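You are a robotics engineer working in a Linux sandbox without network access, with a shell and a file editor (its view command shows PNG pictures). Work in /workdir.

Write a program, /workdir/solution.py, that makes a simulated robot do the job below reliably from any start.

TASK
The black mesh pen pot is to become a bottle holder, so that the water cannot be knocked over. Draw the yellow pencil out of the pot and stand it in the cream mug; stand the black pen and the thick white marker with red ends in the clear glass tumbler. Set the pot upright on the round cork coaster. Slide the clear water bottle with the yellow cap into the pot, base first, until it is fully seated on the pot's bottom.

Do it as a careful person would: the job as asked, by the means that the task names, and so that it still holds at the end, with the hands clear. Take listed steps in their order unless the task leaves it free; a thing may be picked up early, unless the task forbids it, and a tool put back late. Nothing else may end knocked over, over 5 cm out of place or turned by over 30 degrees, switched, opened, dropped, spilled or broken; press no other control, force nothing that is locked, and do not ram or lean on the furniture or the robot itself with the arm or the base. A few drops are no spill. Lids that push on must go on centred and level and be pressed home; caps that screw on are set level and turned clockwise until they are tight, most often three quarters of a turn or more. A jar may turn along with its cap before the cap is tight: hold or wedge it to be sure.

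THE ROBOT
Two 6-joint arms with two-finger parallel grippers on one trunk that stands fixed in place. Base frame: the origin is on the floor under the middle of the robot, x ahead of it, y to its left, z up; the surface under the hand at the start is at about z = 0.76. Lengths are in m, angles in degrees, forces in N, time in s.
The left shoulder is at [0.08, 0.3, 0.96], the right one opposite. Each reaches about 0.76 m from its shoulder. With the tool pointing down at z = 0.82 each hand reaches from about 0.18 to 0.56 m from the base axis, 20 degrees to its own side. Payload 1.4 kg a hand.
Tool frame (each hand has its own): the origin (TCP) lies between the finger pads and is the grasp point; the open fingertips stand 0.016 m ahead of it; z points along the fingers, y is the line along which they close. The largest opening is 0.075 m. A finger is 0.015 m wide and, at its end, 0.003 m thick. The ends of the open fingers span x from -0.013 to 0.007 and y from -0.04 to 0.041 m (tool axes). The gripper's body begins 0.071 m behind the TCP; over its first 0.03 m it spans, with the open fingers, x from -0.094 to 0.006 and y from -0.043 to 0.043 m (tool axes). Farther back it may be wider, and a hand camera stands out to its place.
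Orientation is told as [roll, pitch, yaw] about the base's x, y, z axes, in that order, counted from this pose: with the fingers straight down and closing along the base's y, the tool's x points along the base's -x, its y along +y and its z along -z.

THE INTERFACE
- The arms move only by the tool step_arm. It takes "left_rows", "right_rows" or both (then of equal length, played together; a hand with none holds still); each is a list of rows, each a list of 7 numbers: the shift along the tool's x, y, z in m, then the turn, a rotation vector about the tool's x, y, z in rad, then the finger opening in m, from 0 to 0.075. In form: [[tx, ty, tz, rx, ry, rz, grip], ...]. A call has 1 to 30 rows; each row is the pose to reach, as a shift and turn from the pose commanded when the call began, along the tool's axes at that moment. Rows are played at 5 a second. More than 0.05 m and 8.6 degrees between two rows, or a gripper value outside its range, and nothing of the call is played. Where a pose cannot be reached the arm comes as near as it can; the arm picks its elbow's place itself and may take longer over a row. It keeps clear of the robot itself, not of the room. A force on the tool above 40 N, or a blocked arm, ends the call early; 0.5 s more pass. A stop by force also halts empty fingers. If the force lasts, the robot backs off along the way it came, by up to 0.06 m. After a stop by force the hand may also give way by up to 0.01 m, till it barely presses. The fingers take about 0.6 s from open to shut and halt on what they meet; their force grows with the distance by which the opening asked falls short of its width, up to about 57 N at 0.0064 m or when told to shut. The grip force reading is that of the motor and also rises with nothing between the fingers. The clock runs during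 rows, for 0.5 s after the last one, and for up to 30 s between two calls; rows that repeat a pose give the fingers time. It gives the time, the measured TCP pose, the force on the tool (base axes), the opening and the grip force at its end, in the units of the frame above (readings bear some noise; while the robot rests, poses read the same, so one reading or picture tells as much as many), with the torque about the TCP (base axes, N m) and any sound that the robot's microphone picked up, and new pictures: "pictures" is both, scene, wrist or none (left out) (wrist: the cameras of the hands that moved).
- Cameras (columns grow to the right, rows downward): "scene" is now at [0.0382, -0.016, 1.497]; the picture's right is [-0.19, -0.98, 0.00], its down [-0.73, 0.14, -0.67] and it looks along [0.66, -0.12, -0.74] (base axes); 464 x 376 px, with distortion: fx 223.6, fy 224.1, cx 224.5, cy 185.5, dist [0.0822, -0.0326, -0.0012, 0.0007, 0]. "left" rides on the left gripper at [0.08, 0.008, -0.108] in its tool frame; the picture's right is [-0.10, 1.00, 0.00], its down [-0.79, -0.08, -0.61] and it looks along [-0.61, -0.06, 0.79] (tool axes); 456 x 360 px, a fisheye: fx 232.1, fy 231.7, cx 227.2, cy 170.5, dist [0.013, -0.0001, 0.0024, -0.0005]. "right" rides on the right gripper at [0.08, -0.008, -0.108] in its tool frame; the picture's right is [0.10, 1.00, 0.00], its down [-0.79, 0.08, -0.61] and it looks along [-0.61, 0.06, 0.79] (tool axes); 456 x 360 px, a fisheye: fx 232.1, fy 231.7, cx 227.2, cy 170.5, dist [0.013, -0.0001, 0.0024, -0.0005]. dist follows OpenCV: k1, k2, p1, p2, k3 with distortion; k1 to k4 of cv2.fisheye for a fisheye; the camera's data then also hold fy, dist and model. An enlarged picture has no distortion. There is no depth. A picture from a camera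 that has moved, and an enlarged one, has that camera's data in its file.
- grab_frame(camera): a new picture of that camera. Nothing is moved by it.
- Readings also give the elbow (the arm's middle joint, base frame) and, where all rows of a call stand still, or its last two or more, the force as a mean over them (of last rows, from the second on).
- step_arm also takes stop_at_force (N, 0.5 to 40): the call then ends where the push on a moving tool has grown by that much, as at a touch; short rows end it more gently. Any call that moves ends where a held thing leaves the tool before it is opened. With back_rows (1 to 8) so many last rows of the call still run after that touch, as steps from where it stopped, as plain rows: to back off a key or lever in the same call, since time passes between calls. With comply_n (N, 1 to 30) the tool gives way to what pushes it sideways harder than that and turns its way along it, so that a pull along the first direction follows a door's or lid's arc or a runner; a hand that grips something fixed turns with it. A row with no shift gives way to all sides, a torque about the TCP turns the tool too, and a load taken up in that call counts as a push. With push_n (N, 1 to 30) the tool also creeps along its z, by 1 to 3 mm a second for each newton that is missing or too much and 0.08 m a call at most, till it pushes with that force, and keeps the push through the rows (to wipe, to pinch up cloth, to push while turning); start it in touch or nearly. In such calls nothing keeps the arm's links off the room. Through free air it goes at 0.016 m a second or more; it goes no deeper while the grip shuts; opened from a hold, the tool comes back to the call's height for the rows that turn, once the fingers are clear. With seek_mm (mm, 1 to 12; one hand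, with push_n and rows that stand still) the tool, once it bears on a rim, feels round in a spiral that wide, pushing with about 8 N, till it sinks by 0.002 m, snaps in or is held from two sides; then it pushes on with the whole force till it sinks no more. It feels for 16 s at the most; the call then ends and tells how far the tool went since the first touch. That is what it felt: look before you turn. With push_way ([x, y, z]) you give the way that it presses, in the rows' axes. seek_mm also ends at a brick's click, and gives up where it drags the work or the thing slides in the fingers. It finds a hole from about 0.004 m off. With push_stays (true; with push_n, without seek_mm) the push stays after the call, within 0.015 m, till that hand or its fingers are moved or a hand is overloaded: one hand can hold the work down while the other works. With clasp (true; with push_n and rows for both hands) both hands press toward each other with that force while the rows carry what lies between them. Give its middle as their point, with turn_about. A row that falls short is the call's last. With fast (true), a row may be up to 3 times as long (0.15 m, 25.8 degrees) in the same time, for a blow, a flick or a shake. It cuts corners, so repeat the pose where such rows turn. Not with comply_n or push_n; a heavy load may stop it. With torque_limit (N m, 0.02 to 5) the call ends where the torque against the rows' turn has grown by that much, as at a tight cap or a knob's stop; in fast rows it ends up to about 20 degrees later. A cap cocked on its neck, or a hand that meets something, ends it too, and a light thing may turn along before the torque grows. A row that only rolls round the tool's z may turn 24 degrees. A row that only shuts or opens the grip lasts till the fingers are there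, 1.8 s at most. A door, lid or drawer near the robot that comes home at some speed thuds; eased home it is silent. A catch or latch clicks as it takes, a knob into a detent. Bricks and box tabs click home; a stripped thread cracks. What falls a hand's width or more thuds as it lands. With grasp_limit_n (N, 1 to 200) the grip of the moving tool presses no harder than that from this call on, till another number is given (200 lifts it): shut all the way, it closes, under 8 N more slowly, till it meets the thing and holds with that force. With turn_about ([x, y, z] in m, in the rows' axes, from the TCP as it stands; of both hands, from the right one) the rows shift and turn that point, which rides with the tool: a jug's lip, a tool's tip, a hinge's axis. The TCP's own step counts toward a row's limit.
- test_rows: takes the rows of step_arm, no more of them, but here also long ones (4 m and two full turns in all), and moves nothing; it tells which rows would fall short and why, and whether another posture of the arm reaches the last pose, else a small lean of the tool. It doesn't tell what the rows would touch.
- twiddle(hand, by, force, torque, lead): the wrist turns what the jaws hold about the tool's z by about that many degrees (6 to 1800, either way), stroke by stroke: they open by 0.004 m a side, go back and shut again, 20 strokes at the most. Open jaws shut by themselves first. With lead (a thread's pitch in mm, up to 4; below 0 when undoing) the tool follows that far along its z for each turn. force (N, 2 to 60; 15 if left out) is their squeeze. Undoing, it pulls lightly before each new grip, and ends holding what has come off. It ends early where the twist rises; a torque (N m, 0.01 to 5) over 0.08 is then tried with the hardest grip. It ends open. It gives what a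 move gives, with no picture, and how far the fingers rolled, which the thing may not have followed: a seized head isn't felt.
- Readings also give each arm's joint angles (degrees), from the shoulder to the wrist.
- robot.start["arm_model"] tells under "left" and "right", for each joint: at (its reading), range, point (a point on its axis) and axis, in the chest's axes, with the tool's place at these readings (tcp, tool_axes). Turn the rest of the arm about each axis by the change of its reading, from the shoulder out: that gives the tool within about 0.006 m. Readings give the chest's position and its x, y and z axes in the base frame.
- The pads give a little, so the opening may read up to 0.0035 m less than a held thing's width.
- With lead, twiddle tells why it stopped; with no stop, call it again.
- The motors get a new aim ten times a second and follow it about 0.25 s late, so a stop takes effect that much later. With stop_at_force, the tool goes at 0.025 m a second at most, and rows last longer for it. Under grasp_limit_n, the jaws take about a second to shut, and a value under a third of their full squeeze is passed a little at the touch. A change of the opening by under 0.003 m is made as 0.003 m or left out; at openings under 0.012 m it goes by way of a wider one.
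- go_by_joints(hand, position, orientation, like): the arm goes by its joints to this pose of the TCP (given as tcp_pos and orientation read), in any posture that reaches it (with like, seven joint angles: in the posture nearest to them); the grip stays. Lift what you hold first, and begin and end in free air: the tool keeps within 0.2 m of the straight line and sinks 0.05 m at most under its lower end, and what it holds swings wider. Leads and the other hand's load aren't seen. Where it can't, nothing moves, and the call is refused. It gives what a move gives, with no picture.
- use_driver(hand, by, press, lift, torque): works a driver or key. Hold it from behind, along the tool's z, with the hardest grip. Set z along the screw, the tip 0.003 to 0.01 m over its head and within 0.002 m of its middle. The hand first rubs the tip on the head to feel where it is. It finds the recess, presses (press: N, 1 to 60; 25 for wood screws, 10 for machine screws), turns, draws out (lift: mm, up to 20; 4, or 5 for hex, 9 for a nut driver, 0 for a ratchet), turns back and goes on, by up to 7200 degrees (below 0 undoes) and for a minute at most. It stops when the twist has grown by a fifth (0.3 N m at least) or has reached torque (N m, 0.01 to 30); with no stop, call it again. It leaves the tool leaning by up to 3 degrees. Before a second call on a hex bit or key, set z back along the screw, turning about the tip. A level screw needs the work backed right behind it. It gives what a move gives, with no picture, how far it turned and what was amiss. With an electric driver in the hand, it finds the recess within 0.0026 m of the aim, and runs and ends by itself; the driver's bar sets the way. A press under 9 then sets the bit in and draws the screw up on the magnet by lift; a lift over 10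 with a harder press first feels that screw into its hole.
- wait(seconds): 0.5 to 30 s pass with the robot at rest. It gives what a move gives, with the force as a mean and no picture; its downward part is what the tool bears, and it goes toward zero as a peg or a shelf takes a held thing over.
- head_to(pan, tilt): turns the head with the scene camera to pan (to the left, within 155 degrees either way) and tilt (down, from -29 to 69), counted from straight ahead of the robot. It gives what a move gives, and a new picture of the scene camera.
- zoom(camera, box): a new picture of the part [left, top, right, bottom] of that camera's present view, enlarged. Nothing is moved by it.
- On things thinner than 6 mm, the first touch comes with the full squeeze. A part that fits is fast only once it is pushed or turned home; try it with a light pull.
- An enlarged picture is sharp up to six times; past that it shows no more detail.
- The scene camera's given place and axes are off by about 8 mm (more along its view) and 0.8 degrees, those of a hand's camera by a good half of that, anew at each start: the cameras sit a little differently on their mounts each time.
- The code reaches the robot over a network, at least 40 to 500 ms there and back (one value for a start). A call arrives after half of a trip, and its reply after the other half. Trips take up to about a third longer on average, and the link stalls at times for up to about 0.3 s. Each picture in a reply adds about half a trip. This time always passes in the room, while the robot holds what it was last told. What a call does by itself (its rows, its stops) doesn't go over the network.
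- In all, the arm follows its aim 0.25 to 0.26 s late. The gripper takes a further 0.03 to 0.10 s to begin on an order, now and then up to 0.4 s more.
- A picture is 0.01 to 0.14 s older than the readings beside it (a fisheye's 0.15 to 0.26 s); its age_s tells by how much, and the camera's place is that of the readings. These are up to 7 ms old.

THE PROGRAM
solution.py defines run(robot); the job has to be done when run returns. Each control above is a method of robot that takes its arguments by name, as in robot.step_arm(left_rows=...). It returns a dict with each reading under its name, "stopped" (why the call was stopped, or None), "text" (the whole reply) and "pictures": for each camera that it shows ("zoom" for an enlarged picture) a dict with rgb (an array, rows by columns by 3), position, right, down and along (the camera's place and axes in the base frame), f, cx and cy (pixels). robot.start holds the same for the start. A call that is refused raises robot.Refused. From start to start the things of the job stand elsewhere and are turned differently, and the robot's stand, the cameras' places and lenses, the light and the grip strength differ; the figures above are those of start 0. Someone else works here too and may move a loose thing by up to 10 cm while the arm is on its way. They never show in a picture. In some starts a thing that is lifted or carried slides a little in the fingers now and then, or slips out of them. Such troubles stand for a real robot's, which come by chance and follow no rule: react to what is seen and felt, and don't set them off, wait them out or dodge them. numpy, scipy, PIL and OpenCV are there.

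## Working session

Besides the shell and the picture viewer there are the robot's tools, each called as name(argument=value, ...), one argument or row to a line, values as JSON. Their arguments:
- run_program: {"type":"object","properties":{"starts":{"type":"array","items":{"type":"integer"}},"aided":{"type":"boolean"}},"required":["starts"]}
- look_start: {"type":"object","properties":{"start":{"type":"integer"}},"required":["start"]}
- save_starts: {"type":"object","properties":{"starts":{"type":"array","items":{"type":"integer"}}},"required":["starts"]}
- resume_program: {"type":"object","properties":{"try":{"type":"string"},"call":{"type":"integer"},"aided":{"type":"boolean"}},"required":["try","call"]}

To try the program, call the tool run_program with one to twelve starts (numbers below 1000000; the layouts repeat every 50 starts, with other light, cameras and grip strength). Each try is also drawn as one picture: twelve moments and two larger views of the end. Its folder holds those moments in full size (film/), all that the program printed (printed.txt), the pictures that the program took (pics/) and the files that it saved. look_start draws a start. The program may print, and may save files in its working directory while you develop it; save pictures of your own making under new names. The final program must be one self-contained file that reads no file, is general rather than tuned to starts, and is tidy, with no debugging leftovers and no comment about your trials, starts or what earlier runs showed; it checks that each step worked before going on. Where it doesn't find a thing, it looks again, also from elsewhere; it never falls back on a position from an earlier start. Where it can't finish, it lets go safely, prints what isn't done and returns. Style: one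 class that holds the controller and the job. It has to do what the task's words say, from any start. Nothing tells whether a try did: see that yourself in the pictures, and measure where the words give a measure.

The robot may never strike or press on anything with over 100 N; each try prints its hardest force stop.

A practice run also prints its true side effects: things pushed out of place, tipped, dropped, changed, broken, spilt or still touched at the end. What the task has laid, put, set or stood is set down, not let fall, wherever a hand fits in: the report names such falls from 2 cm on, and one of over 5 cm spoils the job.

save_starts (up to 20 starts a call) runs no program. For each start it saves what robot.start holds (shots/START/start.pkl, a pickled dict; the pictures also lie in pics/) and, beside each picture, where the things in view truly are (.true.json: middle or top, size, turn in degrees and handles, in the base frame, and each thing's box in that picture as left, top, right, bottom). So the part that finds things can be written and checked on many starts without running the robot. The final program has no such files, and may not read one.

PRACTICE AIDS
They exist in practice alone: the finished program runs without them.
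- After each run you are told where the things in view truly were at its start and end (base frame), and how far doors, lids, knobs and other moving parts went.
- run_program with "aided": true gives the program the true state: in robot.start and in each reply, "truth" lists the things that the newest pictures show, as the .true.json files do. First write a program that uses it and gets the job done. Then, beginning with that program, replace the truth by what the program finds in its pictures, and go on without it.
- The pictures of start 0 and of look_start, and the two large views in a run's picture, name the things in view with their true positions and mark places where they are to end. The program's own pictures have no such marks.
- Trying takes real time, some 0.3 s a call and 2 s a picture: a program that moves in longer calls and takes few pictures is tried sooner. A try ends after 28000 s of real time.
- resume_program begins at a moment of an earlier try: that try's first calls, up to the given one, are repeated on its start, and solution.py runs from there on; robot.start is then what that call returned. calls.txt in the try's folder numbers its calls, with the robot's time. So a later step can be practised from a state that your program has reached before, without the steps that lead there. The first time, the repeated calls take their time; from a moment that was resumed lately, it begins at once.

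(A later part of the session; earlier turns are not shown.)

```bash
cd /workdir; cat src/c_find.py
```

```text
# ---------------------------------------------------------------- finding things

def tones(view):
    """How strongly each pixel shows each tone that the things are told by."""
    if view.tones is None:
        def channels(sigma):
            tone = log_colour(blur(view.rgb.astype(np.float32), sigma))
            return tone.mean(2), tone[..., 0] - tone[..., 1], tone[..., 1] - tone[..., 2]
        light, warm, yellow = channels(0.5)
        soft_light, soft_warm, soft_yellow = channels(1.2)
        black = -2 * soft_light - 5 * (np.abs(soft_warm) + np.abs(soft_yellow))
        view.tones = dict(dark=-light / 0.45, light=light / 0.3, cool=-warm / 0.15, pale=(light - 2 * warm) / 0.6,
                          cork=(soft_yellow - soft_warm + 0.25 * soft_light) / 0.2,
                          yellow=(yellow - np.abs(warm - 0.1) + 0.3 * light) / 0.6,
                          red=(warm - 0.5 * np.abs(yellow)) / 0.45,
                          white=(light - np.abs(warm) - np.abs(yellow)) / 0.6,
                          pink=(warm - yellow + 0.6 * light) / 0.4,
                          black=np.maximum(black, np.percentile(black, 30)))
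    return view.tones


def probes(tone, heights, angles, inside, outside, also=None, rise=0, weight=1.0):
    """Spots on a round thing that show more of a tone than one or two spots beside them.

    In mm and degrees, in a frame at the thing's foot with z along its axis and x towards the camera.
    """
    height, angle = grid(np.atleast_1d(heights), np.atleast_1d(angles)).T
    spots = [radius * heading(angle) + (height + lift)[:, None] * UP
             for radius, lift in ((inside, 0), (outside, rise), (outside if also is None else also, rise))]
    return Record(tone=tone, spots=np.stack(spots, 1).astype(np.float32) / 1000, weight=weight / len(height))


def evidence(looks, view, feet, axes):
    """For each guess of a thing's foot and axis: how well the view bears it out, and how much of it is in view."""
    if len(feet) > 4000:
        parts = [evidence(looks, view, feet[i:i + 4000], axes[i:i + 4000]) for i in range(0, len(feet), 4000)]
        return np.concatenate(parts, 1)
    side = unit(np.cross(axes, pos(view.pose) - feet))
    frames = pose(feet, np.stack([np.cross(side, axes), side, axes], -1))
    in_camera = (np.linalg.inv(view.pose) @ frames).astype(np.float32)
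    result = np.zeros((2, len(feet)))
    for look in looks:
        pixels = through_lens(view, carry(in_camera, look.spots.reshape(-1, 3)))
        value = sample(view.tones[look.tone], pixels).reshape(len(feet), -1, 3)
        contrast = np.maximum(np.tanh(value[..., 0] - np.maximum(value[..., 1], value[..., 2])), -0.4)
        result += look.weight * np.array([np.nansum(contrast, 1), np.isfinite(contrast).sum(1)])
    return result / sum(look.weight * len(look.spots) for look in looks)


def support(name, views, frames):
    """Evidence and share in view, summed over views."""
    return sum(evidence(KINDS[name].looks, view, pos(frames), axes_of(frames)[..., 2]) for view in views)


def best_fit(name, views, place, guesses, rounds, unseen=0.0):
    """The best borne-out frame of a thing, and its quality.

    place turns guesses into frames and a penalty for each; unseen is the evidence credited to hidden parts.
    """
    def score(some):
        frames, penalty = place(some)
        found, seen = support(name, views, frames)
        return found - unseen * seen - penalty
    frames = place(best_of(score, guesses, rounds, 60 * guesses.shape[1])[0][None])[0]
    return Record(frame=frames[0], quality=quality(name, views, frames[0]))


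def quality(name, views, frame):
    """How well a thing is seen at a place, as a multiple of what makes it sure. A pen takes two views."""
    each = sorted(found / max(seen, 0.6) for found, seen in (support(name, [view], frame[None])[:, 0] for view in views))
    return np.mean(each[-2 if name in PENS else -1:]) / KINDS[name].sure


def veiled(view, name, parts, distance):
    """A copy of a view for finding one thing, in which other things count as hiding what they cover."""
    copy = Record(**vars(view))
    hide(copy, parts, distance)
    copy.tones = {look.tone: np.where(copy.hidden, np.nan, tones(view)[look.tone]) for look in KINDS[name].looks}
    return copy


def hide(view, parts, distance):
    """Marks the pixels that convex sets of spheres cover, as far as these are nearer than distance."""
    mask = np.zeros(view.rgb.shape[:2], np.uint8) if view.hidden is None else view.hidden.astype(np.uint8)
    for part in parts:
        local = (part[:, :3] - pos(view.pose)) @ axes_of(view.pose)
        near = (norm(local) < distance) & (local[:, 2] > part[:, 3] + 0.005) & (norm(local) > 0.05)
        if near.any():
            outline = local[near, None] + (part[near, 3, None, None] + 0.001) * heading(np.arange(0, 360, 30))
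            pixels = np.clip(through_lens(view, outline), -9000, 9000).reshape(-1, 2).astype(np.int32)
            cv2.fillConvexPoly(mask, cv2.convexHull(pixels), 1)
    view.hidden = mask > 0


ROUND, NEAR, FAR, FLANKS = range(0, 360, 15), range(-75, 76, 15), range(105, 256, 15), (90, 270)

# What is known of each thing, in mm. tubes: its walls (from, to, radius, half the thickness); looks: see
# probes; sure: the evidence that counts as found; floor and bore: its inside; width: the opening on it.
KINDS = {
    'stand': Record(
        tubes=[(0, 15, 0, 65), (0, 300, 45, 12), (235, 305, 0, 70)], sure=0.45,
        looks=[probes('black', 10, ROUND, 60, 68), probes('black', 10, ROUND, 40, 75)]),
    'coaster': Record(
        tubes=[(0, 6, 0, 50)], sure=0.5, floor=6,
        looks=[probes('cork', 5, ROUND, 47.5, 52.5, weight=2), probes('cork', 5, ROUND, 44, 58)]),
    'mug': Record(
        tubes=[(0, 95, 37, 2), (15, 85, 58, 20)], sure=0.45, floor=10, bore=34,
        looks=[probes('pale', 94.5, FAR, 37, 40), probes('light', 94.5, NEAR, 36.5, 33),
               probes('pale', range(15, 91, 15), FLANKS, 37, 41), probes('pale', 2, NEAR, 35, 41, weight=0.5)]),
    'pot': Record(
        tubes=[(0, 98, 38, 2)], sure=0.38, floor=3, bore=36, width=8, weight=1.3,
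        looks=[probes('dark', 96, range(75, 286, 10), 38, 43, 33, weight=2), probes('dark', 2, NEAR, 38, 42),
               probes('dark', 2, NEAR, 25, 48), probes('dark', range(10, 86, 15), FLANKS, 36, 42)]),
    'bottle': Record(
        tubes=[(0, 135, 0, 32), (135, 165, 0, 27), (165, 216, 0, 18)], sure=0.45, width=31, weight=4.5,
        looks=[probes('yellow', range(197, 213, 5), FLANKS, 14, 18), probes('yellow', 215, FAR, 14, 18, weight=0.7),
               probes('yellow', 198, NEAR, 16, 16, rise=-7, weight=0.5),
               probes('cool', range(62, 103, 10), FLANKS, 30, 34.5),
               probes('pale', range(62, 103, 10), FLANKS, 30, 34.5, weight=0.5),
               probes('cool', (10, 22, 34, 46, 120), FLANKS, 27, 35, weight=0.5)]),
    'tumbler': Record(
        tubes=[(0, 92, 38, 2)], sure=0.13, floor=15, bore=35,
        looks=[probes('dark', 91, range(0, 360, 10), 38.5, 41, 36)]),
    'pencil': Record(
        tubes=[(0, 172, 0, 4)], sure=0.25, width=8, weight=0.0,
        looks=[probes('yellow', range(18, 146, 9), FLANKS, 2, 6, -6, weight=4),
               probes('yellow', 16, 0, 2, 2, rise=-7, weight=0.6),
               probes('yellow', 145, 0, 2, 2, rise=7, weight=0.5), probes('pink', 167, FLANKS, 1.5, 6, weight=0.4),
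               probes('pink', 169, 0, 0, 0, rise=9, weight=0.4)]),
    'marker': Record(
        tubes=[(0, 135, 0, 9.5)], sure=0.4, width=18, weight=0.0,
        looks=[probes('white', range(55, 124, 8), FLANKS, 6, 11, weight=2.5),
               probes('red', (10, 22, 34), FLANKS, 6.5, 12, -12), probes('red', 132, FLANKS, 6, 11, -11, weight=0.7),
               probes('red', 135, 180, 6, 11, weight=0.5), probes('red', 132, 0, 8, 8, rise=-9, weight=0.5),
               probes('red', 39, 0, 9, 9, rise=12, weight=0.3)]),
    'pen': Record(
        tubes=[(0, 142, 0, 5.5)], sure=0.35, width=11, weight=0.0,
        looks=[probes('black', range(20, 95, 6), FLANKS, 2.5, 7.5, -7.5, weight=2.5),
               probes('black', range(98, 132, 4), FLANKS, 2.5, 7.5, -7.5, weight=2.5),
               probes('black', 129, FLANKS, 3, 3, rise=8, weight=0.3),
               probes('black', (19, 23), FLANKS, 2, 2, rise=-10, weight=0.5)]),
}
STANDING = ('stand', 'bottle', 'mug', 'pot', 'coaster', 'tumbler')
PENS = ('pencil', 'marker', 'pen')
HOLDERS = ('pot', 'mug', 'tumbler')
# The job's steps in their order: what is to go where.
STEPS = [{'pencil': 'mug'}, {'pen': 'tumbler', 'marker': 'tumbler'}, {'pot': 'coaster'}, {'bottle': 'pot'}]
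GOALS = {name: holder for step in STEPS for name, holder in step.items()}


def length_of(name):
    return max(tube[1] for tube in KINDS[name].tubes) / 1000


def radius_of(name):
    return sum(KINDS[name].tubes[0][2:]) / 1000


def floor_of(name):
    return KINDS[name].floor / 1000


def fits_gap(name, gap):
    """Whether the fingers stand as far apart as they do on this thing."""
    return abs(1000 * gap - KINDS[name].width) < 4 + 0.07 * KINDS[name].width


def outline_of(name, frame):
    """Small spheres round both ends of a thing."""
    ring = radius_of(name) * heading(np.arange(0, 360, 30))
    return np.c_[carry(frame, np.vstack([ring, ring + length_of(name) * UP])), np.zeros(24)]


def grips_for(name):
    """Ways to hold a thing: the tool's pose in the thing's frame, and how little each is liked."""
    if name == 'pot':
        side, dip = grid((-1, 1), (25, 35, 45, 55, 65)).T
        slope, depth = np.radians(dip), np.interp(dip, (25, 55), (0.019, 0.032))
        corner = np.c_[(depth / np.tan(slope) - 0.012 * np.sin(slope)) / 2, 0.037 * side, length_of(name) - depth]
        return pose(corner - aim(0, dip) @ [0.007, 0, 0.016], aim(0, dip)), ((dip - 50) / 20) ** 2
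    if name == 'bottle':
        dip = np.array([10, 20, 30, 40, 50])
        return pose([0.0, 0, 0.197], aim(0, dip)), ((dip - 40) / 15) ** 2
    dip, kind = grid((12, 22, 32, 42, 52, 62, 75), range(3)).T
    short, higher = np.array([(0.003, 0), (0.007, 0), (0.009, 0.008)])[kind].T
    height = length_of(name) - {'pencil': 0.028, 'pen': 0.021, 'marker': 0.016}[name] + higher
    return (pose(np.outer(height, UP) - np.outer(short, heading(0)), aim(0, dip)),
            ((dip - 40) / 20) ** 2 + 200 * short + 1000 * higher)
```

```bash
cd /workdir; sed -n 1,330p src/d_job.py
```

```text
class BottleHolderJob:
    """Controls the robot and does the job."""

    def __init__(self, robot):
        self.robot = robot
        self.arms = {}
        for index, hand in enumerate(SIDES):
            self.arms[hand] = Record(
                chain=make_chain(robot.start['arm_model'][hand], robot.start['chest position']),
                faults=6 + len(FAULT_SPREAD) * index + np.arange(len(FAULT_SPREAD)),
                opening=OPEN, lead=np.zeros(6), drag=np.zeros(6), load=0.0, held=None, in_hand=None, origin=None, source=None, learnt_at=None)
        self.take_readings(robot.start)
        for arm in self.arms.values():
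            arm.command = arm.reading
        # The scene camera's error and both arms' faults, as a Kalman filter knows them.
        self.belief = np.zeros(6 + 2 * len(FAULT_SPREAD))
        self.doubt = np.diag(np.r_[SCENE_SPREAD, FAULT_SPREAD, FAULT_SPREAD] ** 2)
        self.desk = self.scene = None
        self.things = {}    # name: frame, for what has been seen and is not in a hand

    # ------------------------------------------------------------ moving

    def take_readings(self, reply):
        for hand, arm in self.arms.items():
            spin = Rotation.from_euler('xyz', reply[f'{hand}_orientation'], degrees=True).as_matrix()
            arm.reading = pose(reply[f'{hand}_tcp_pos'], spin @ aim(0, 90))
            arm.joints = np.radians(reply[f'{hand}_joint angles'])[JOINTS]
            arm.gap = reply[f'{hand}_finger_gap']

    def fault_effects(self, hand, joints):
        arm = self.arms[hand]
        return fault_effects(arm.chain, joints, arm.load)

    def tool(self, hand):
        """Where the tool truly is."""
        arm = self.arms[hand]
        return nudged(arm.reading, self.belief[arm.faults] @ self.fault_effects(hand, arm.joints))

    def solve(self, hand, tools):
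        """For true tool poses: the readings that go with them, the joint angles, and which are in reach."""
        arm = self.arms[hand]
        joints, _ = inverse(arm.chain, tools)
        readings = nudged(tools, -self.belief[arm.faults] @ self.fault_effects(hand, joints))
        joints, miss = inverse(arm.chain, readings, joints)
        corners = forward(arm.chain, joints)[1][:, 1:4]
        slack = norm(np.diff(corners, axis=1)).sum(1) - norm(corners[:, 2] - corners[:, 0])
        return readings, joints, (miss < 5e-4) & (slack > 0.006)

    def play(self, hand, commands, **options):
        """Sends poses as rows. A call that is stopped is a setback."""
        arm = self.arms[hand]
        for first in range(0, len(commands), 30):
            part = commands[first:first + 30]
            steps = np.linalg.inv(arm.command) @ part
            rows = np.c_[pos(steps), turn_of(axes_of(steps)), np.full(len(part), arm.opening)]
            reply = self.robot.step_arm(**{f'{hand}_rows': rows.tolist()}, **options)
            self.take_readings(reply)
            arm.command = arm.reading if reply['stopped'] else part[-1]
            if arm.held and arm.gap < 0.001:
                name, arm.held, arm.load = arm.held, None, 0.0
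                raise RuntimeError(f'the {name} slipped out of the fingers')
            if reply['stopped']:
                raise RuntimeError(f"the {hand} arm was stopped: {reply['stopped']}")

    def follow(self, hand, waypoints, pace=0.03):
        """Goes through true tool poses on straight lines, about pace m a row."""
        arm, stops = self.arms[hand], [self.tool(hand), *waypoints]
        tools = np.concatenate([stops[0][None]] + [ease(a, b, pace) for a, b in zip(stops, stops[1:])])
        readings, joints, _ = self.solve(hand, tools)
        drag = [arm.drag]
        for step in np.diff(joints, axis=0):
            drag.append(np.clip(drag[-1] + step / 0.002, -1, 1))
        arm.drag, commands = drag[-1], [arm.command]
        for goal in nudged(readings, arm.lead + trailing(arm.chain, joints, arm.load, np.array(drag)))[1:]:
            commands += [*glide(commands[-1], goal, max(1.5 * pace, 0.008), 8)]
        self.play(hand, np.array(commands[1:] + commands[-1:]))

    def settle(self, hand, goal, tolerance=0.0012):
        """Leads the command on until the soft joints have brought the tool to its goal."""
        arm, most = self.arms[hand], np.array([0.025] * 3 + [0.08] * 3)
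        for _ in range(4):
            error = step_between(self.tool(hand), goal)
            if norm(error * [1, 1, 0.5, 0.15, 0.15, 0.15]) < tolerance:
                return
            arm.lead = np.clip(arm.lead + 0.7 * error, -most, most)
            self.follow(hand, [goal], 0.01)

    def set_fingers(self, hand, opening, force=30):
        arm = self.arms[hand]
        arm.opening = opening
        self.play(hand, np.array([arm.command] * 3), grasp_limit_n=force)

    # ------------------------------------------------------------ planning

    def parts(self, hand):
        arm = self.arms[hand]
        return arm_parts(arm.chain, arm.joints, self.tool(hand), arm.gap)

    def gaps(self, hand, tools, opening, load=None, apart=()):
        """For tool poses: the gap to the table or the other hand, and to each thing; -1 where out of reach.

        load: spheres of a held thing in the tool frame, which may touch the table and the things in apart.
        """
        flat = tools.reshape(-1, 4, 4)
        _, joints, reachable = self.solve(hand, flat)
        gaps = np.full((len(flat), len(self.things) + 1), -1.0)
        if reachable.any():
            flat = flat[reachable]
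            bare = loaded = np.concatenate(arm_parts(self.arms[hand].chain, joints[reachable], flat, opening), 1)
            if load is not None:
                held = np.concatenate([carry(flat, load[:, :3]), np.tile(load[:, 3:], (len(flat), 1, 1))], -1)
                loaded = np.concatenate([bare, held], 1)
            lowest = bare if apart else loaded
            partner = carry(self.tool(OTHER[hand]), PARTNER_MIDDLES)
            room = np.minimum(lowest[..., 2] - TABLE, norm(lowest[..., None, :3] - partner).min(-1) - 0.1)
            gaps[reachable] = np.transpose(
                [(room - lowest[..., 3]).min(1)]
                + [thing_gap(KINDS[name], frame, bare if name in apart else loaded)
                   for name, frame in self.things.items()])
        return gaps.reshape(*tools.shape[:-2], -1)

    def crowding(self, gaps, room=0.012):
        """The cost of coming near things along a way (the last axis but one); pens yield to a nudge."""
        least = gaps.min(-2)
        allowed = np.array([0.002] + [-0.004 if name in PENS else -0.0005 for name in self.things])
        return ((np.maximum(room - least, 0) / 0.004) ** 2).sum(-1) + np.where((least < allowed).any(-1), 1e3, 0) \
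            + np.where(least.min(-1) < -0.5, 1e5, 0)

    def load_of(self, name, in_hand):
        spheres = thing_spheres(KINDS[name])
        return np.c_[carry(in_hand, spheres[:, :3]), spheres[:, 3]]

    def travel(self, hand, goal):
        """Goes to a pose by the cheapest of some ways over and around the things."""
        arm, start = self.arms[hand], self.tool(hand)
        load = self.load_of(arm.held, arm.in_hand) if arm.held else None

        def raised(tool, level, back):
            inward = unit((arm.chain.points[0] - pos(tool)) * [1, 1, 0])
            return shifted(tool, max(level - pos(tool)[2], 0) * UP + back * inward)
        ways = [[goal]]
        middle = nudged(start, step_between(start, goal) / 2)
        for level, back in grid((0, 0.95, 0.99, 1.03, 1.07, 1.11), (0, 0.05, 0.11)):
            ways += [[raised(start, level, back), raised(goal, level, back), goal],
                     [raised(start, level, back), goal], [raised(goal, level, back), goal],
                     [raised(middle, level, back), goal], [raised(middle, level, -back), goal]]
        tracks = [np.concatenate([glide(a, b, 0.015, 6) for a, b in zip([start] + way, way)]) for way in ways]
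        gaps = self.gaps(hand, np.concatenate([start[None]] + tracks), max(arm.gap, arm.opening), load)
        gaps = gaps[1:] + np.clip(0.004 - gaps[0], 0, 0.03) * (gaps[0] > -0.5)
        costs = [self.crowding(gap, 0.02) + self.crowding(gap[:, None], 0.03).clip(0, 60).sum() / 20 + 0.3 * len(gap)
                 for gap in np.split(gaps, np.cumsum([len(track) for track in tracks])[:-1])]
        if min(costs) > 1e3:
            raise RuntimeError(f'no free way for the {hand} arm')
        arm.lead = arm.lead / 2
        self.follow(hand, ways[int(np.argmin(costs))], (0.015 if arm.load > 2 else 0.02) if arm.held else 0.035)

    def ways_round(self, hand, frames, grips):
        """Tool poses for each grip, turned round the axis of each frame, with their indices and awkwardness."""
        which, grip, spin = grid(range(len(frames)), range(len(grips)), range(0, 360, 8)).T
        tools = frames[which] @ pose(np.zeros(3), turn(np.outer(np.radians(spin), UP))) @ grips[grip]
        outward = unit((pos(tools) - self.arms[hand].chain.points[0]) * [1, 1, 0])
        sideways = np.degrees(np.arcsin((axes_of(tools)[..., 2] * np.cross(UP, outward)).sum(-1)))
        keep = (np.abs(sideways) < 55) & ((axes_of(tools)[..., 2] * outward).sum(-1) > -0.1)
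        return tools[keep], which[keep], grip[keep], (sideways[keep] / 25) ** 2

    def stand_off(self, tools):
        """The poses from which a thing is approached, and to which the hand withdraws."""
        return shifted(tools, 0.035 * (UP - axes_of(tools)[..., 2]))

    def approach_gaps(self, hand, tools, opening):
        step = pos(self.stand_off(tools)) - pos(tools)
        return self.gaps(hand, np.stack([shifted(tools, share * step) for share in (0, 0.15, 0.4, 1)], 1), opening)

    def opening_for(self, name):
        return KINDS[name].width / 1000 + (0.013 if name in ('pen', 'marker') else 0.022)

    def depth_in(self, holder):
        """How far a thing has to rise to be well clear of what it stands in."""
        return 0.03 if holder not in HOLDERS else length_of(holder) - floor_of(holder) + 0.024

    def seats(self, name, holder):
        """The frames in which a thing may be left in or on a holder, and how little each is liked."""
        floor = pos(self.things[holder]) + floor_of(holder) * UP
        if name not in PENS:
            return upright(floor)[None], np.zeros(1)
        lean, way = grid((9, 20), range(0, 360, 45)).T
        depth, slope = length_of(holder) - floor_of(holder), np.tan(np.radians(lean))
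        out = KINDS[holder].bore / 1000 - radius_of(name) - 0.005 - depth * slope
        return (upright(floor + out[:, None] * heading(way) + 0.003 * UP, unit(slope[:, None] * heading(way) + UP)),
                (lean - 9) / 4)

    def placings(self, hand, name, holder, grips):
        """Tool poses that set a thing down, the grip that each goes with, and their costs."""
        seats, dislike = self.seats(name, holder)
        tools, seat, grip, cost = self.ways_round(hand, seats, grips)
        cost += dislike[seat]
        fine = self.solve(hand, shifted(tools, self.depth_in(holder) * UP))[2]
        tools, grip, cost = tools[fine], grip[fine], cost[fine]
        for index in set(grip):
            mine = np.flatnonzero(grip == index)
            way = np.stack([shifted(tools[mine], share * self.depth_in(holder) * UP) for share in (0, 0.5, 1)], 1)
            gaps = np.concatenate([self.gaps(hand, way, KINDS[name].width / 1000, self.load_of(name, np.linalg.inv(grips[index])), (holder, 'coaster')),
                                   self.approach_gaps(hand, tools[mine], self.opening_for(name))], 1)
            cost[mine] += self.crowding(gaps, 0.02)
        return tools, grip, cost

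    def plan_pick(self, name, holder, hands):
        """The best hand and grip to take a thing, such that it can also be set down."""
        best = Record(cost=np.inf)
        grips, dislike = grips_for(name)
        for hand in hands:
            frame = self.things.pop(name)
            _, grip, cost = self.placings(hand, name, holder, grips)
            self.things[name] = frame
            later = np.array([cost[grip == index].min(initial=1e5) for index in range(len(grips))])
            plan = self.plan_grasp(hand, name, grips, dislike + later)
            best = plan if plan.cost < best.cost else best
        return best

    def plan_grasp(self, hand, name, grips, extra, like=None, loyalty=0):
        tools, _, grip, cost = self.ways_round(hand, self.things[name][None], grips)
        lifted = shifted(tools, self.depth_in(self.holder_of(name)) * UP)
        cost += extra[grip] + np.where(self.solve(hand, lifted)[2], 0, 1e5)
        cost += self.crowding(self.approach_gaps(hand, tools, self.opening_for(name)))
        if like is not None:
            cost += loyalty * np.minimum(norm(step_between(like, tools)[:, 3:]), 1)
        best = cost.argmin()
        return Record(name=name, hand=hand, tool=tools[best], cost=cost[best], grips=grips, extra=extra, grip=grips[grip[best]])

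    # ------------------------------------------------------------ looking

    def post(self, hand, point):
        """The pose, out of the way, from which a hand watches a point."""
        place = np.array([0.32, 0.32 * SIDES[hand], 1.09])
        sight = unit(point - place + [0.09, -0.06 * SIDES[hand], 0])
        return pose(place, aim(np.clip(azimuth_of(sight), -38, 38), np.clip(tilt_of(sight) - 76, 26, 60)))

    def learn(self, hand, view, reach):
        """Finds a hand camera's true place by the table's grain, and from that the arm's faults."""
        arm = self.arms[hand]
        effects, reading = self.fault_effects(hand, arm.joints), arm.reading
        view.pose = self.tool(hand) @ arm.mount
        match = register(self.desk, view, reach)
        if match is None:
            return False
        local = arm.faults[:6]
        fade = np.ones(len(self.belief))
        fade[local] = 0 if arm.learnt_at is None else np.exp(-norm(arm.joints - arm.learnt_at) / 0.6)
        belief, doubt = self.belief * fade, self.doubt * np.outer(fade, fade)
        doubt[local, local] += (1 - 0.95 * fade[local] ** 2) * FAULT_SPREAD[:6] ** 2

        def predict(step):
            state = belief + step
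            camera = nudged(reading, state[arm.faults] @ effects) @ arm.mount
            return project(view, on_table(nudged(self.scene.pose, state[:6]), match[0]), camera)
        step, doubt = fit_pixels(predict, match[1], match[2], doubt)
        if step[local] @ (step[local] / FAULT_SPREAD[:6] ** 2) > 60:
            return False
        self.belief, self.doubt, arm.learnt_at = belief + step, doubt, arm.joints
        self.desk.view.pose = nudged(self.scene.pose, self.belief[:6])
        return True

    def scene_mosaic(self):
        (f, _), (cx, cy), (height, width) = self.scene.focal, self.scene.centre, self.scene.rgb.shape[:2]
        half = 0.28 * f * np.array([1, height / width])
        middles = grid((cx - 0.5 * f, cx, cx + 0.5 * f), (cy - 0.24 * f, cy + 0.18 * f))
        return mosaic([self.enlarged('scene', middle, half) for middle in middles])

    def enlarged(self, camera, middle, half):
        box = [int(n) for n in (*(middle - half), *(middle + half))]
        return make_view(self.robot.zoom(camera=camera, box=box)['pictures']['zoom'])

    def calibrate(self):
        """Shows both hand cameras the table from some poses, and works out where cameras and tools truly are."""
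        shots = {hand: [] for hand in SIDES}
        for hand, side in SIDES.items():
            self.follow(hand, [pose([min(pos(self.arms[hand].reading)[0], 0.44), 0.3 * side, 1.02], aim(0, 75))])
        for x, y, z, azimuth, dip in CALIBRATION_POSES:
            for hand, side in SIDES.items():
                self.follow(hand, [pose([x, y * side, z], aim(azimuth * side, dip))], 0.035)
                view = make_view(self.robot.grab_frame(camera=hand)['pictures'][hand])
                shots[hand].append((view, self.arms[hand].reading, self.arms[hand].joints))
        reply = self.robot.head_to(pan=0, tilt=52)
        self.scene = make_view(reply['pictures']['scene'])
        self.desk = make_desk(self.scene_mosaic())
        for hand, arm in self.arms.items():
            arm.nominal = np.linalg.inv(shots[hand][0][1]) @ shots[hand][0][0].pose
            views = [make_view(self.robot.start['pictures'][hand])] + [shot[0] for shot in shots[hand]]
            arm.mount = fit_mount(views, arm.nominal)
        for index in np.roll(range(len(CALIBRATION_POSES)), 1):
            for hand, arm in self.arms.items():
                view, arm.reading, arm.joints = shots[hand][index]
                self.learn(hand, view, 36 if arm.learnt_at is None else 16)
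        self.take_readings(reply)
        self.doubt[:6], self.doubt[:, :6] = 0, 0
        if any(arm.learnt_at is None for arm in self.arms.values()):
            raise RuntimeError("a hand's camera could not be matched to the table")

    def close_up(self, camera, point, radius):
        """An enlarged view of the room round a point, or None if the camera does not face it."""
        if camera == 'scene':
            whole, given, true = self.desk.view, self.scene.pose, self.desk.view.pose
            whole = Record(**{**vars(self.scene), 'pose': true})
        else:
            arm = self.arms[camera]
            whole = make_view(self.robot.grab_frame(camera=camera)['pictures'][camera])
            given = whole.pose
            if norm(arm.joints - arm.learnt_at) > 0.01:
                self.learn(camera, whole, 8)
            true = whole.pose = self.tool(camera) @ arm.mount
        size, distance = np.array(whole.rgb.shape[1::-1]), norm(point - pos(true))
        half = np.clip(whole.focal[0] * np.arctan(radius / distance), size[0] / 12, size[1] / 2.6)
        middle = project(whole, point)
        if np.any(np.abs(middle - size / 2) > size / 2 + half / 2):
            return None
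        view = self.enlarged(camera, np.clip(middle, half, size - half - 1), half)
        view.pose = true @ np.linalg.inv(given) @ view.pose
        hide(view, self.parts('left') + self.parts('right'), distance + 0.02)
        return view

    def look(self, point, radius=0.13):
        views = [self.close_up(camera, point, radius) for camera in (*SIDES, 'scene')]
        return [view for view in views if view is not None]

    def holder_of(self, name):
        """What a thing stands in or on, if anything."""
        frame = self.things.get(name)
        if frame is None or tilt_of(axes_of(frame)[:, 2]) > 60:
```

```bash
cd /workdir; sed -n 330,620p src/d_job.py; cat src/z_dev.py; cat build.sh dev/brief.sh dev/pot.sh
```

```text
        if frame is None or tilt_of(axes_of(frame)[:, 2]) > 60:
            return None
        for holder in HOLDERS if name in PENS else {'pot': ['coaster'], 'bottle': ['pot']}.get(name, []):
            if holder in self.things and norm((pos(frame) - pos(self.things[holder]))[:2]) < radius_of(holder):
                return holder
        return None

    def unblocked(self, name, views):
        """The views, less what the plainer upright things in front hide of this one."""
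        before = STANDING[1:STANDING.index(name)] if name in STANDING else ()
        blockers = [outline_of(other, self.things[other]) for other in before
                    if other in self.things and other != 'coaster']

        def in_front(part, view):
            return name not in self.things or (norm((part[0, :3] - pos(view.pose))[:2])
                                               < norm((pos(self.things[name]) - pos(view.pose))[:2]) + 0.09)
        return [veiled(view, name, [part for part in blockers if in_front(part, view)], np.inf) for view in views]

    def find_standing(self, name, views, spots):
        """The best place for an upright thing among spots on the table, or on what it is to stand on."""
        base = GOALS.get(name)
        rivals = [other for other in STANDING[:STANDING.index(name)]
                  if other in self.things and name not in ('coaster', GOALS.get(other))]

        def place(spots):
            feet, penalty = np.c_[spots, np.full(len(spots), TABLE)], np.zeros(len(spots))
            if base in self.things:
                on_base = norm(spots - pos(self.things[base])[:2]) < radius_of(base)
                feet[on_base, 2] = pos(self.things[base])[2] + floor_of(base)
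            for other in rivals:
                apart = norm(spots - pos(self.things[other])[:2])
                penalty += 9 * (apart < radius_of(name) + radius_of(other) - 0.015)
            return pose(feet), penalty
        rough = best_fit(name, views, place, spots, 2)
        return best_fit(name, views, place, square(pos(rough.frame), 0.004, 0.0004), 0)

    def find_inside(self, name, holder, views):
        """The best place for a pen that stands in a holder."""
        floor = pos(self.things[holder]) + floor_of(holder) * UP
        depth, room = length_of(holder) - floor_of(holder), KINDS[holder].bore / 1000 - radius_of(name)

        def place(guesses):
            foot, rim = guesses[:, :3], np.c_[guesses[:, 3:], np.full(len(guesses), depth)]
            penalty = (100 * np.maximum(norm(foot[:, :2]) - room - 0.004, 0) + 0.05 * (foot[:, 2] / 0.002) ** 2
                       + 100 * np.maximum(norm(rim[:, :2]) - room - 0.003, 0))
            return upright(floor + foot, unit(rim - foot)), penalty
        guesses = np.random.default_rng(0).uniform(-1, 1, (20000, 5)) * [room, room, 0.002, room, room] * 1.05
        return best_fit(name, views, place, guesses[place(guesses)[1] < 0.05], 10)

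    def find_held(self, hand, views):
        """Measures how a thing sits in the fingers, where it may have slid or swung."""
        arm, tool = self.arms[hand], self.tool(hand)
        spread = np.array([0.009, 0.0015, 0.009, 0.025, 0.1, 0.025])

        def place(steps):
            return (tool @ pose(steps[:, :3], turn(steps[:, 3:])) @ arm.in_hand,
                    0.03 * np.log1p((steps / spread) ** 2).sum(1))
        noise = np.random.default_rng(0).standard_normal((9000, 6)) * spread
        fit = best_fit(arm.held, [veiled(view, arm.held, [], 0) for view in views], place,
                       noise * np.repeat([0.3, 1, 2], 3000)[:, None], 14, 0.9 * KINDS[arm.held].sure)
        if fit.quality >= 0.8:
            arm.in_hand = np.linalg.inv(tool) @ fit.frame
        return fit.quality >= 0.8

    def update_standing(self, name, views, spots):
        """Finds an upright thing again; less evidence will do where it was last seen. Tells if it was found."""
        views, before = self.unblocked(name, views), self.things.get(name)
        fit = self.find_standing(name, views, spots)
        if before is not None and norm(pos(fit.frame) - pos(before)) > 0.01:
            stay = self.find_standing(name, views, square(pos(before), 0.006, 0.002))
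            near = norm(pos(fit.frame) - pos(before)) < 0.03
            if fit.quality < max(1, stay.quality + (0 if near else 0.4)):
                fit = stay
        found = fit.quality >= (0.55 if before is not None and norm(pos(fit.frame) - pos(before)) < 0.012 else 1)
        if found:
            for other in PENS:
                if self.holder_of(other) == name:
                    self.things[other] = shifted(self.things[other], pos(fit.frame) - pos(before))
            self.things[name] = fit.frame
        return found

    def update_pen(self, name, views, holders):
        """Finds a pen again in one of some holders. Tells if it was found."""
        views, before = self.unblocked(name, views), self.holder_of(name)
        best = 1
        for holder in holders:
            fit = self.find_inside(name, holder, views)
            if fit.quality + 0.35 * (holder == before) > best:
                best, self.things[name] = fit.quality + 0.35 * (holder == before), fit.frame
        return best > 1

    def take_stock(self):
        """With both hands out of the way, finds all things afresh."""
        middle = np.array([0.55, 0.05, 0.82])
        for hand in SIDES:
            self.travel(hand, self.post(hand, middle))
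        scene = self.scene_mosaic()
        scene.pose = self.desk.view.pose
        hide(scene, self.parts('left') + self.parts('right'), 1.0)
        spots = grid(np.arange(0.28, 0.92, 0.0025), np.arange(-0.5, 0.55, 0.0025))
        for name in STANDING:
            if not self.update_standing(name, [scene], spots):
                self.things.pop(name, None)
        for name in ('pot', 'bottle'):
            if self.holder_of(name):
                self.update_standing(name, [scene], square(pos(self.things[name]), 0.015, 0.0025))
        holders = [holder for holder in HOLDERS if holder in self.things]
        middle = np.mean([pos(self.things[holder]) for holder in holders] or [middle], 0) + 0.09 * UP
        views = [scene] + [view for view in (self.close_up(hand, middle, 0.24) for hand in SIDES) if view]
        for name in PENS:
            if not self.update_pen(name, views, [holder for holder in ('pot', GOALS[name]) if holder in holders]):
                self.things.pop(name, None)

    def check_round(self, name, height, radius=0.14):
        """Looks closely at a thing and updates all near it. Gives the views, and whether the thing was found."""
        holder = self.holder_of(name) if name in PENS else name
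        point = pos(self.things[name]) + height * UP
        views, found = self.look(point, radius), {}
        for other in STANDING[1:]:
            if other in self.things and (other == holder or norm((pos(self.things[other]) - point)[:2]) < 0.16):
                found[other] = self.update_standing(other, views, square(pos(self.things[other]), 0.115, 0.0025))
        for other in PENS:
            if holder and self.holder_of(other) == holder:
                found[other] = self.update_pen(other, views, [holder])
        return views, found[name]

    # ------------------------------------------------------------ the job

    def line_up(self, plan):
        """Brings the open hand before a thing, following it if it was moved. Gives the plan that then holds."""
        name, hand = plan.name, plan.hand
        for attempt in range(6):
            start = self.stand_off(plan.tool)
            self.travel(hand, start)
            self.settle(hand, start, 0.003)
            if not (self.check_round(name, 0.1)[1] or self.check_round(name, 0.1, 0.26)[1]):
                raise RuntimeError(f'the {name} is not where it was')
            plan = self.plan_grasp(hand, name, plan.grips, plan.extra, plan.tool, 10 + 60 * attempt)
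            if plan.cost > 1e3:
                raise RuntimeError(f'there is no room to take the {name}')
            change = step_between(start, self.stand_off(plan.tool))
            if norm(change[:3]) < 0.015 and norm(change[3:]) < 0.3:
                return plan
        raise RuntimeError(f'the {name} does not stay in place')

    def pick(self, plan):
        name, hand, arm = plan.name, plan.hand, self.arms[plan.hand]
        self.travel(OTHER[hand], self.post(OTHER[hand], pos(self.things[name]) + 0.08 * UP))
        self.set_fingers(hand, self.opening_for(name))
        plan = self.line_up(plan)
        start = self.stand_off(plan.tool)
        halfway = nudged(start, 0.4 * step_between(start, plan.tool))
        self.follow(hand, [start, halfway], 0.008)
        self.settle(hand, halfway, 0.0015)
        self.follow(hand, [plan.tool], 0.006)
        self.settle(hand, plan.tool, 0.002)
        self.set_fingers(hand, 0.0, 30)
        if not fits_gap(name, arm.gap):
            self.set_fingers(hand, self.opening_for(name))
            self.follow(hand, [start], 0.008)
            raise RuntimeError(f'the fingers missed the {name}')
        arm.source = self.holder_of(name)
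        arm.origin = self.things.pop(name)
        arm.in_hand = np.linalg.inv(self.tool(hand)) @ arm.origin
        if name != 'pot':
            arm.in_hand[1, 3] -= (arm.in_hand @ [0, 0, pos(plan.grip)[2], 1])[1]
        arm.held, arm.load = name, KINDS[name].weight
        lifted = shifted(plan.tool, self.depth_in(arm.source) * UP)
        self.follow(hand, [lifted], 0.01)
        self.settle(hand, lifted, 0.004)

    def plan_place(self, hand, holder):
        arm = self.arms[hand]
        tools, _, cost = self.placings(hand, arm.held, holder, np.linalg.inv(arm.in_hand)[None])
        if len(cost):
            change = step_between(self.tool(hand), shifted(tools, self.depth_in(holder) * UP))
            cost += 3 * norm(change[:, 3:]) + 30 * norm(change[:, :3])
        if cost.min(initial=1e5) > 1e3:
            raise RuntimeError(f'there is no room to bring the {arm.held} to the {holder}')
        return tools[cost.argmin()]

    def hover(self, hand, holder):
        """Lines the held thing up over its holder, following that if it was moved. Gives the pose to set it down."""
        name, rise, trusted = self.arms[hand].held, self.depth_in(holder) * UP, False
        goal = self.plan_place(hand, holder)
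        for _ in range(6):
            above = shifted(goal, rise)
            self.travel(hand, above)
            self.settle(hand, above, 0.003)
            views, found = self.check_round(holder, 0.08 if name == 'pot' else 0.13)
            self.find_held(hand, views)
            if not (found or trusted):
                inward = unit((self.arms[hand].chain.points[0] - pos(above)) * [1, 1, 0])
                self.travel(hand, shifted(above, 0.09 * inward + 0.07 * (UP + [0, SIDES[hand], 0])))
                trusted = self.check_round(holder, 0.08, 0.24)[1]
                if not trusted:
                    raise RuntimeError(f'the {holder} is not where it was')
            if name not in self.undone()[0]:
                raise RuntimeError(f'the {next(iter(self.undone()[0]))} has left its place')
            goal = self.plan_place(hand, holder)
            change = step_between(self.tool(hand), shifted(goal, rise))
            if norm(change[:3]) < 0.015 and norm(change[3:]) < 0.2:
                return goal
        raise RuntimeError(f'the {name} could not be lined up with the {holder}')

    def place(self, hand, holder):
        arm, name, rise = self.arms[hand], self.arms[hand].held, self.depth_in(holder) * UP
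        self.travel(OTHER[hand], self.post(OTHER[hand], pos(self.things[holder]) + 0.14 * UP))
        for _ in range(3):
            goal = self.hover(hand, holder)
            entry, low = shifted(goal, rise - 0.012 * UP), shifted(goal, 0.012 * UP)
            self.follow(hand, [shifted(goal, rise), entry], 0.006)
            self.settle(hand, entry)
            self.follow(hand, [low], 0.007)
            self.settle(hand, low, 0.002)
            self.find_held(hand, self.check_round(holder, 0.07)[0])
            gap = pos(self.things[holder]) + floor_of(holder) * UP - pos(self.tool(hand) @ arm.in_hand)
            if norm(gap[:2]) < (0.03 if name in PENS else 0.012) and -0.04 < gap[2] < 0.005:
                self.set_down(hand, shifted(self.tool(hand), gap * [name == 'pot', name == 'pot', 1]))
                return
            self.follow(hand, [shifted(goal, rise)], 0.007)
        raise RuntimeError(f'the {name} does not go into its place')

    def set_down(self, hand, goal):
        """Lowers the held thing till its support bears it, lets go and withdraws."""
        arm, name = self.arms[hand], self.arms[hand].held
        self.follow(hand, [shifted(goal, 0.006 * UP), shifted(goal, -0.002 * UP)], 0.003)
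        if arm.load:
            arm.load = 0.0
            self.follow(hand, [goal], 0.003)
        self.things[name], arm.held = self.tool(hand) @ arm.in_hand, None
        self.set_fingers(hand, self.opening_for(name))
        self.follow(hand, [self.stand_off(self.tool(hand))], 0.008)

    def put_back(self, hand):
        """Returns the held thing to where it was taken from."""
        arm = self.arms[hand]
        goal = arm.origin @ np.linalg.inv(arm.in_hand)
        self.travel(hand, shifted(goal, self.depth_in(arm.source) * UP))
        self.follow(hand, [shifted(goal, 0.012 * UP)], 0.007)
        self.settle(hand, shifted(goal, 0.012 * UP), 0.002)
        self.set_down(hand, goal)

    def is_done(self, name, holder):
        if self.holder_of(name) != holder:
            return False
        return name in PENS or norm((pos(self.things[name]) - pos(self.things[holder]))[:2]) < 0.012

    def undone(self):
        steps = [{name: holder for name, holder in step.items() if not self.is_done(name, holder)} for step in STEPS]
        return [step for step in steps if step]

    def do(self, step):
        missing = [name for name in (*step, *step.values()) if name not in self.things]
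        if missing:
            raise RuntimeError(f'the {missing[0]} was not found')
        plans = [self.plan_pick(name, holder, SIDES) for name, holder in step.items()]
        plan = min(plans, key=lambda plan: plan.cost)
        if plan.cost > 1e3:
            raise RuntimeError(f'there is no way to move the {plan.name}')
        self.pick(plan)
        self.place(plan.hand, step[plan.name])

    def run(self):
        self.calibrate()
        setbacks = 0
        for _ in range(20):
            try:
                for hand, arm in self.arms.items():
                    if arm.held:
                        self.put_back(hand)
                self.take_stock()
                if not self.undone():
                    print('The job is done.')
                    return
                self.do(self.undone()[0])
            except (RuntimeError, self.robot.Refused) as setback:
                print(f'Setback: {setback}.')
                setbacks += 1
                if setbacks > 3:
                    break


def run(robot):
    BottleHolderJob(robot).run()


# ---- development logging
import pickle, time, traceback
np.set_printoptions(precision=1, suppress=True, linewidth=220)
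DEV = open('dev.txt', 'w')
def dprint(*a): print(*a, file=DEV, flush=True)
TRUE_NAMES = {'pen pot': 'pot', 'marker pen': 'marker', 'water bottle': 'bottle'}
_print = print
def print(*a, **k):
    _print(*a, **k)
    if 'file' not in k: _print('PRINT', *a, file=DEV, flush=True)
def mmdeg(s): return np.r_[s[:3] * 1000, np.degrees(s[3:])]
class Spy:
    def __init__(s, r): s.r = r; s.start = r.start; s.Refused = r.Refused; s.n = 0; s.busy = (); s.truth = {}; s.t = 0; s.note(r.start); s.calls = []
    def note(s, rep):
        s.t = rep.get('t', s.t)
        for a in rep.get('truth') or []:
            n = TRUE_NAMES.get(a['name'], a['name'])
            if n in KINDS and 'size' in a and (n != 'pen' or abs(a['size'][0] - 0.142) < 0.0015 and a['size'][1] > 0.0105 and ('pen' in s.truth or a['centre'][2] > 0.8)) and not (n == 'pen' and a['centre'][0] > 0.7 and a['centre'][1] > 0.3):
                if n in s.truth and n not in s.busy and norm(np.subtract(a['centre'], s.truth[n]['centre'])) > 0.006:
                    dprint('   TRUE move', n, np.subtract(a['centre'], s.truth[n]['centre']) * 1000, 'tilt', a['tilt'], 'call', s.n)
                s.truth[n] = a
    def __getattr__(s, k):
        def f(**kw):
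            rep = getattr(s.r, k)(**kw); s.n += 1; s.note(rep)
            s.calls.append((k, kw, {a: b for a, b in rep.items() if a not in ('pictures', 'truth')}))
            if k == 'step_arm' and ('short' in rep['text'] or rep['stopped'] or 'sound' in rep['text'].lower() or 'heard' in rep['text'].lower()): dprint('   TEXT', s.n, ' '.join(l for l in rep['text'].split('\n') if not l.startswith(('left_', 'right_', 'chest', 'head')))[:400])
            return rep
        return f
def run(robot):
    spy = Spy(robot); job = BottleHolderJob(spy); log = []; t0 = time.time()
    def wrap(name, after):
        g = getattr(job, name)
        def f(*a, **k):
            r = g(*a, **k); after(r, *a); return r
        setattr(job, name, f)
    def say(*a): dprint('[%d %.0f/%.0fs]' % (spy.n, spy.t, time.time() - t0), *a)
    def desc(F): return '%s tilt %.0f' % ((pos(F) - TABLE * UP) * 1000, tilt_of(axes_of(F)[:, 2]))
    def tdesc(T): return '%s az %.0f dip %.0f' % (pos(T) * 1000, azimuth_of(axes_of(T)[:, 2]), tilt_of(axes_of(T)[:, 2]) - 90)
    def keep(tag, name, views, extra=None):
        log.append(Record(tag=tag, name=name, call=spy.n, things=dict(job.things), truth=dict(spy.truth), extra=extra, views=[id(v.rgb) for v in views]))
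        for v in views: store.setdefault(id(v.rgb), Record(**{**vars(getattr(v, 'base', v)), 'tones': None}))
    store = {}; last = {}
    g_learn = job.learn
    def learn(h, v, reach):
        a = job.tool(h); ok = g_learn(h, v, reach); say('  learn', h, ok, mmdeg(step_between(a, job.tool(h)))); return ok
    job.learn = learn
    wrap('find_standing', lambda r, n, V, s: (say('  stand', n, desc(r.frame), 'q %.2f' % r.quality, len(V), len(s)), keep('standing', n, V, (r.frame, r.quality))))
    wrap('find_inside', lambda r, n, h, V: (say('  inside', n, h, desc(r.frame), 'q %.2f' % r.quality, len(V)), keep('inside', n, V, ((r.frame, r.quality), h))))
    wrap('update_standing', lambda r, n, *a: r or say('  MISS', n))
    wrap('update_pen', lambda r, n, *a: r or say('  MISS', n))
    wrap('set_down', lambda r, h, g: say('SET DOWN'))
    g_held = job.find_held
    def held(h, V):
        arm = job.arms[h]; a = arm.in_hand; r = g_held(h, V); say('  held', arm.held, 'q %.2f' % quality(arm.held, [veiled(v, arm.held, [], 0) for v in V], job.tool(h) @ arm.in_hand), 'change', mmdeg(step_between(a, arm.in_hand)), desc(job.tool(h) @ arm.in_hand)); keep('held', arm.held, V, (job.tool(h), a, arm.in_hand)); return r
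    job.find_held = held
    wrap('plan_grasp', lambda r, *a: say(' plan', r.name, r.hand, 'cost %.1f' % r.cost, tdesc(r.tool)))
    wrap('plan_place', lambda r, *a: say(' plan place', a, tdesc(r)))
    wrap('settle', lambda r, h, goal, *a: say('  settle', mmdeg(step_between(goal, job.tool(h))), 'lead', mmdeg(job.arms[h].lead)))
    def fingers(r, h, o, *a):
        say(' fingers', h, o, 'gap', job.arms[h].gap)
    wrap('set_fingers', fingers)
    g_pick = job.pick
    def pick(plan): spy.busy = (plan.name,); say('PICK', plan.name, plan.hand); g_pick(plan); say('LIFTED gap', job.arms[plan.hand].gap)
    job.pick = pick
    def truth(n):
        a = spy.truth.get(n); return '' if a is None else 'true %s z %s' % (np.array(a['centre']) * 1000 - [0, 0, 760], a.get('foot_top_z'))
    g_fit = job.find_held
    def held2(h, V): r = g_fit(h, V); n = job.arms[h].held; say('     centre', (job.tool(h) @ job.arms[h].in_hand @ [0, 0, length_of(n) / 2, 1])[:3] * 1000 - [0, 0, 760], truth(n)); return r
    job.find_held = held2
    g_unb = job.unblocked
    def unb(n, V):
        W = g_unb(n, V)
        for v, w in zip(V, W): w.base = v
        return W
    job.unblocked = unb
    def stock(r): spy.busy = (); say('STOCK', job.undone())
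    wrap('take_stock', stock)
    g_play = job.play; moves = []
    def play(h, c, **k):
        arm = job.arms[h]
        try: g_play(h, c, **k)
        finally: moves.append((h, c[-1], arm.reading, arm.joints, arm.held, arm.gap, spy.n))
    job.play = play
    try: job.run()
    except Exception: dprint(traceback.format_exc()); print('EXC', traceback.format_exc().strip().split('\n')[-1])
    say('END')
    for v in store.values(): v.tones = None
    pickle.dump(dict(log=log, views=store, moves=moves, calls=spy.calls, start={k: v for k, v in robot.start.items() if k != 'pictures'}, desk=job.desk and job.desk.view, belief=job.belief, mounts={h: getattr(a, 'mount', None) for h, a in job.arms.items()}), open('log.pkl', 'wb'))
#!/bin/bash
cd /workdir
cat src/0_head.py src/a_geo.py src/b_cam.py src/c_find.py src/d_job.py > dev/core.py
if [ "$1" = final ]; then cp dev/core.py solution.py; else cat dev/core.py src/z_dev.py > solution.py; fi
python3 -c "import ast;ast.parse(open('solution.py').read())"; wc -l dev/core.py
#!/bin/bash
# brief.sh RUN [from to] : condensed log
f=runs/$1/dev.txt
awk -v a=${2:-0} -v b=${3:-9999} '{ if (match($0,/^\[[0-9]+/)) n=substr($0,2,RLENGTH-1)+0; if (n>=a && n<=b) print }' $f | grep -Ev "${X:-learn|settle|  stand |inside| plan |fingers}" | sed -E 's/^\[([0-9]+) [^]]*\]/\1/; s/ +/ /g' | cut -c1-${W:-170}
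#!/bin/bash
# lines between PICK $2 and the following STOCK
awk -v n="PICK $2" 'index($0,n){p=1} p{print} /STOCK/{p=0}' runs/$1/dev.txt | grep -Ev "${X:-learn|inside|stand (stand|mug|tumbler)}" | sed -E 's/^\[([0-9]+) [^]]*\]/\1/; s/ +/ /g' | cut -c1-${W:-130}
```

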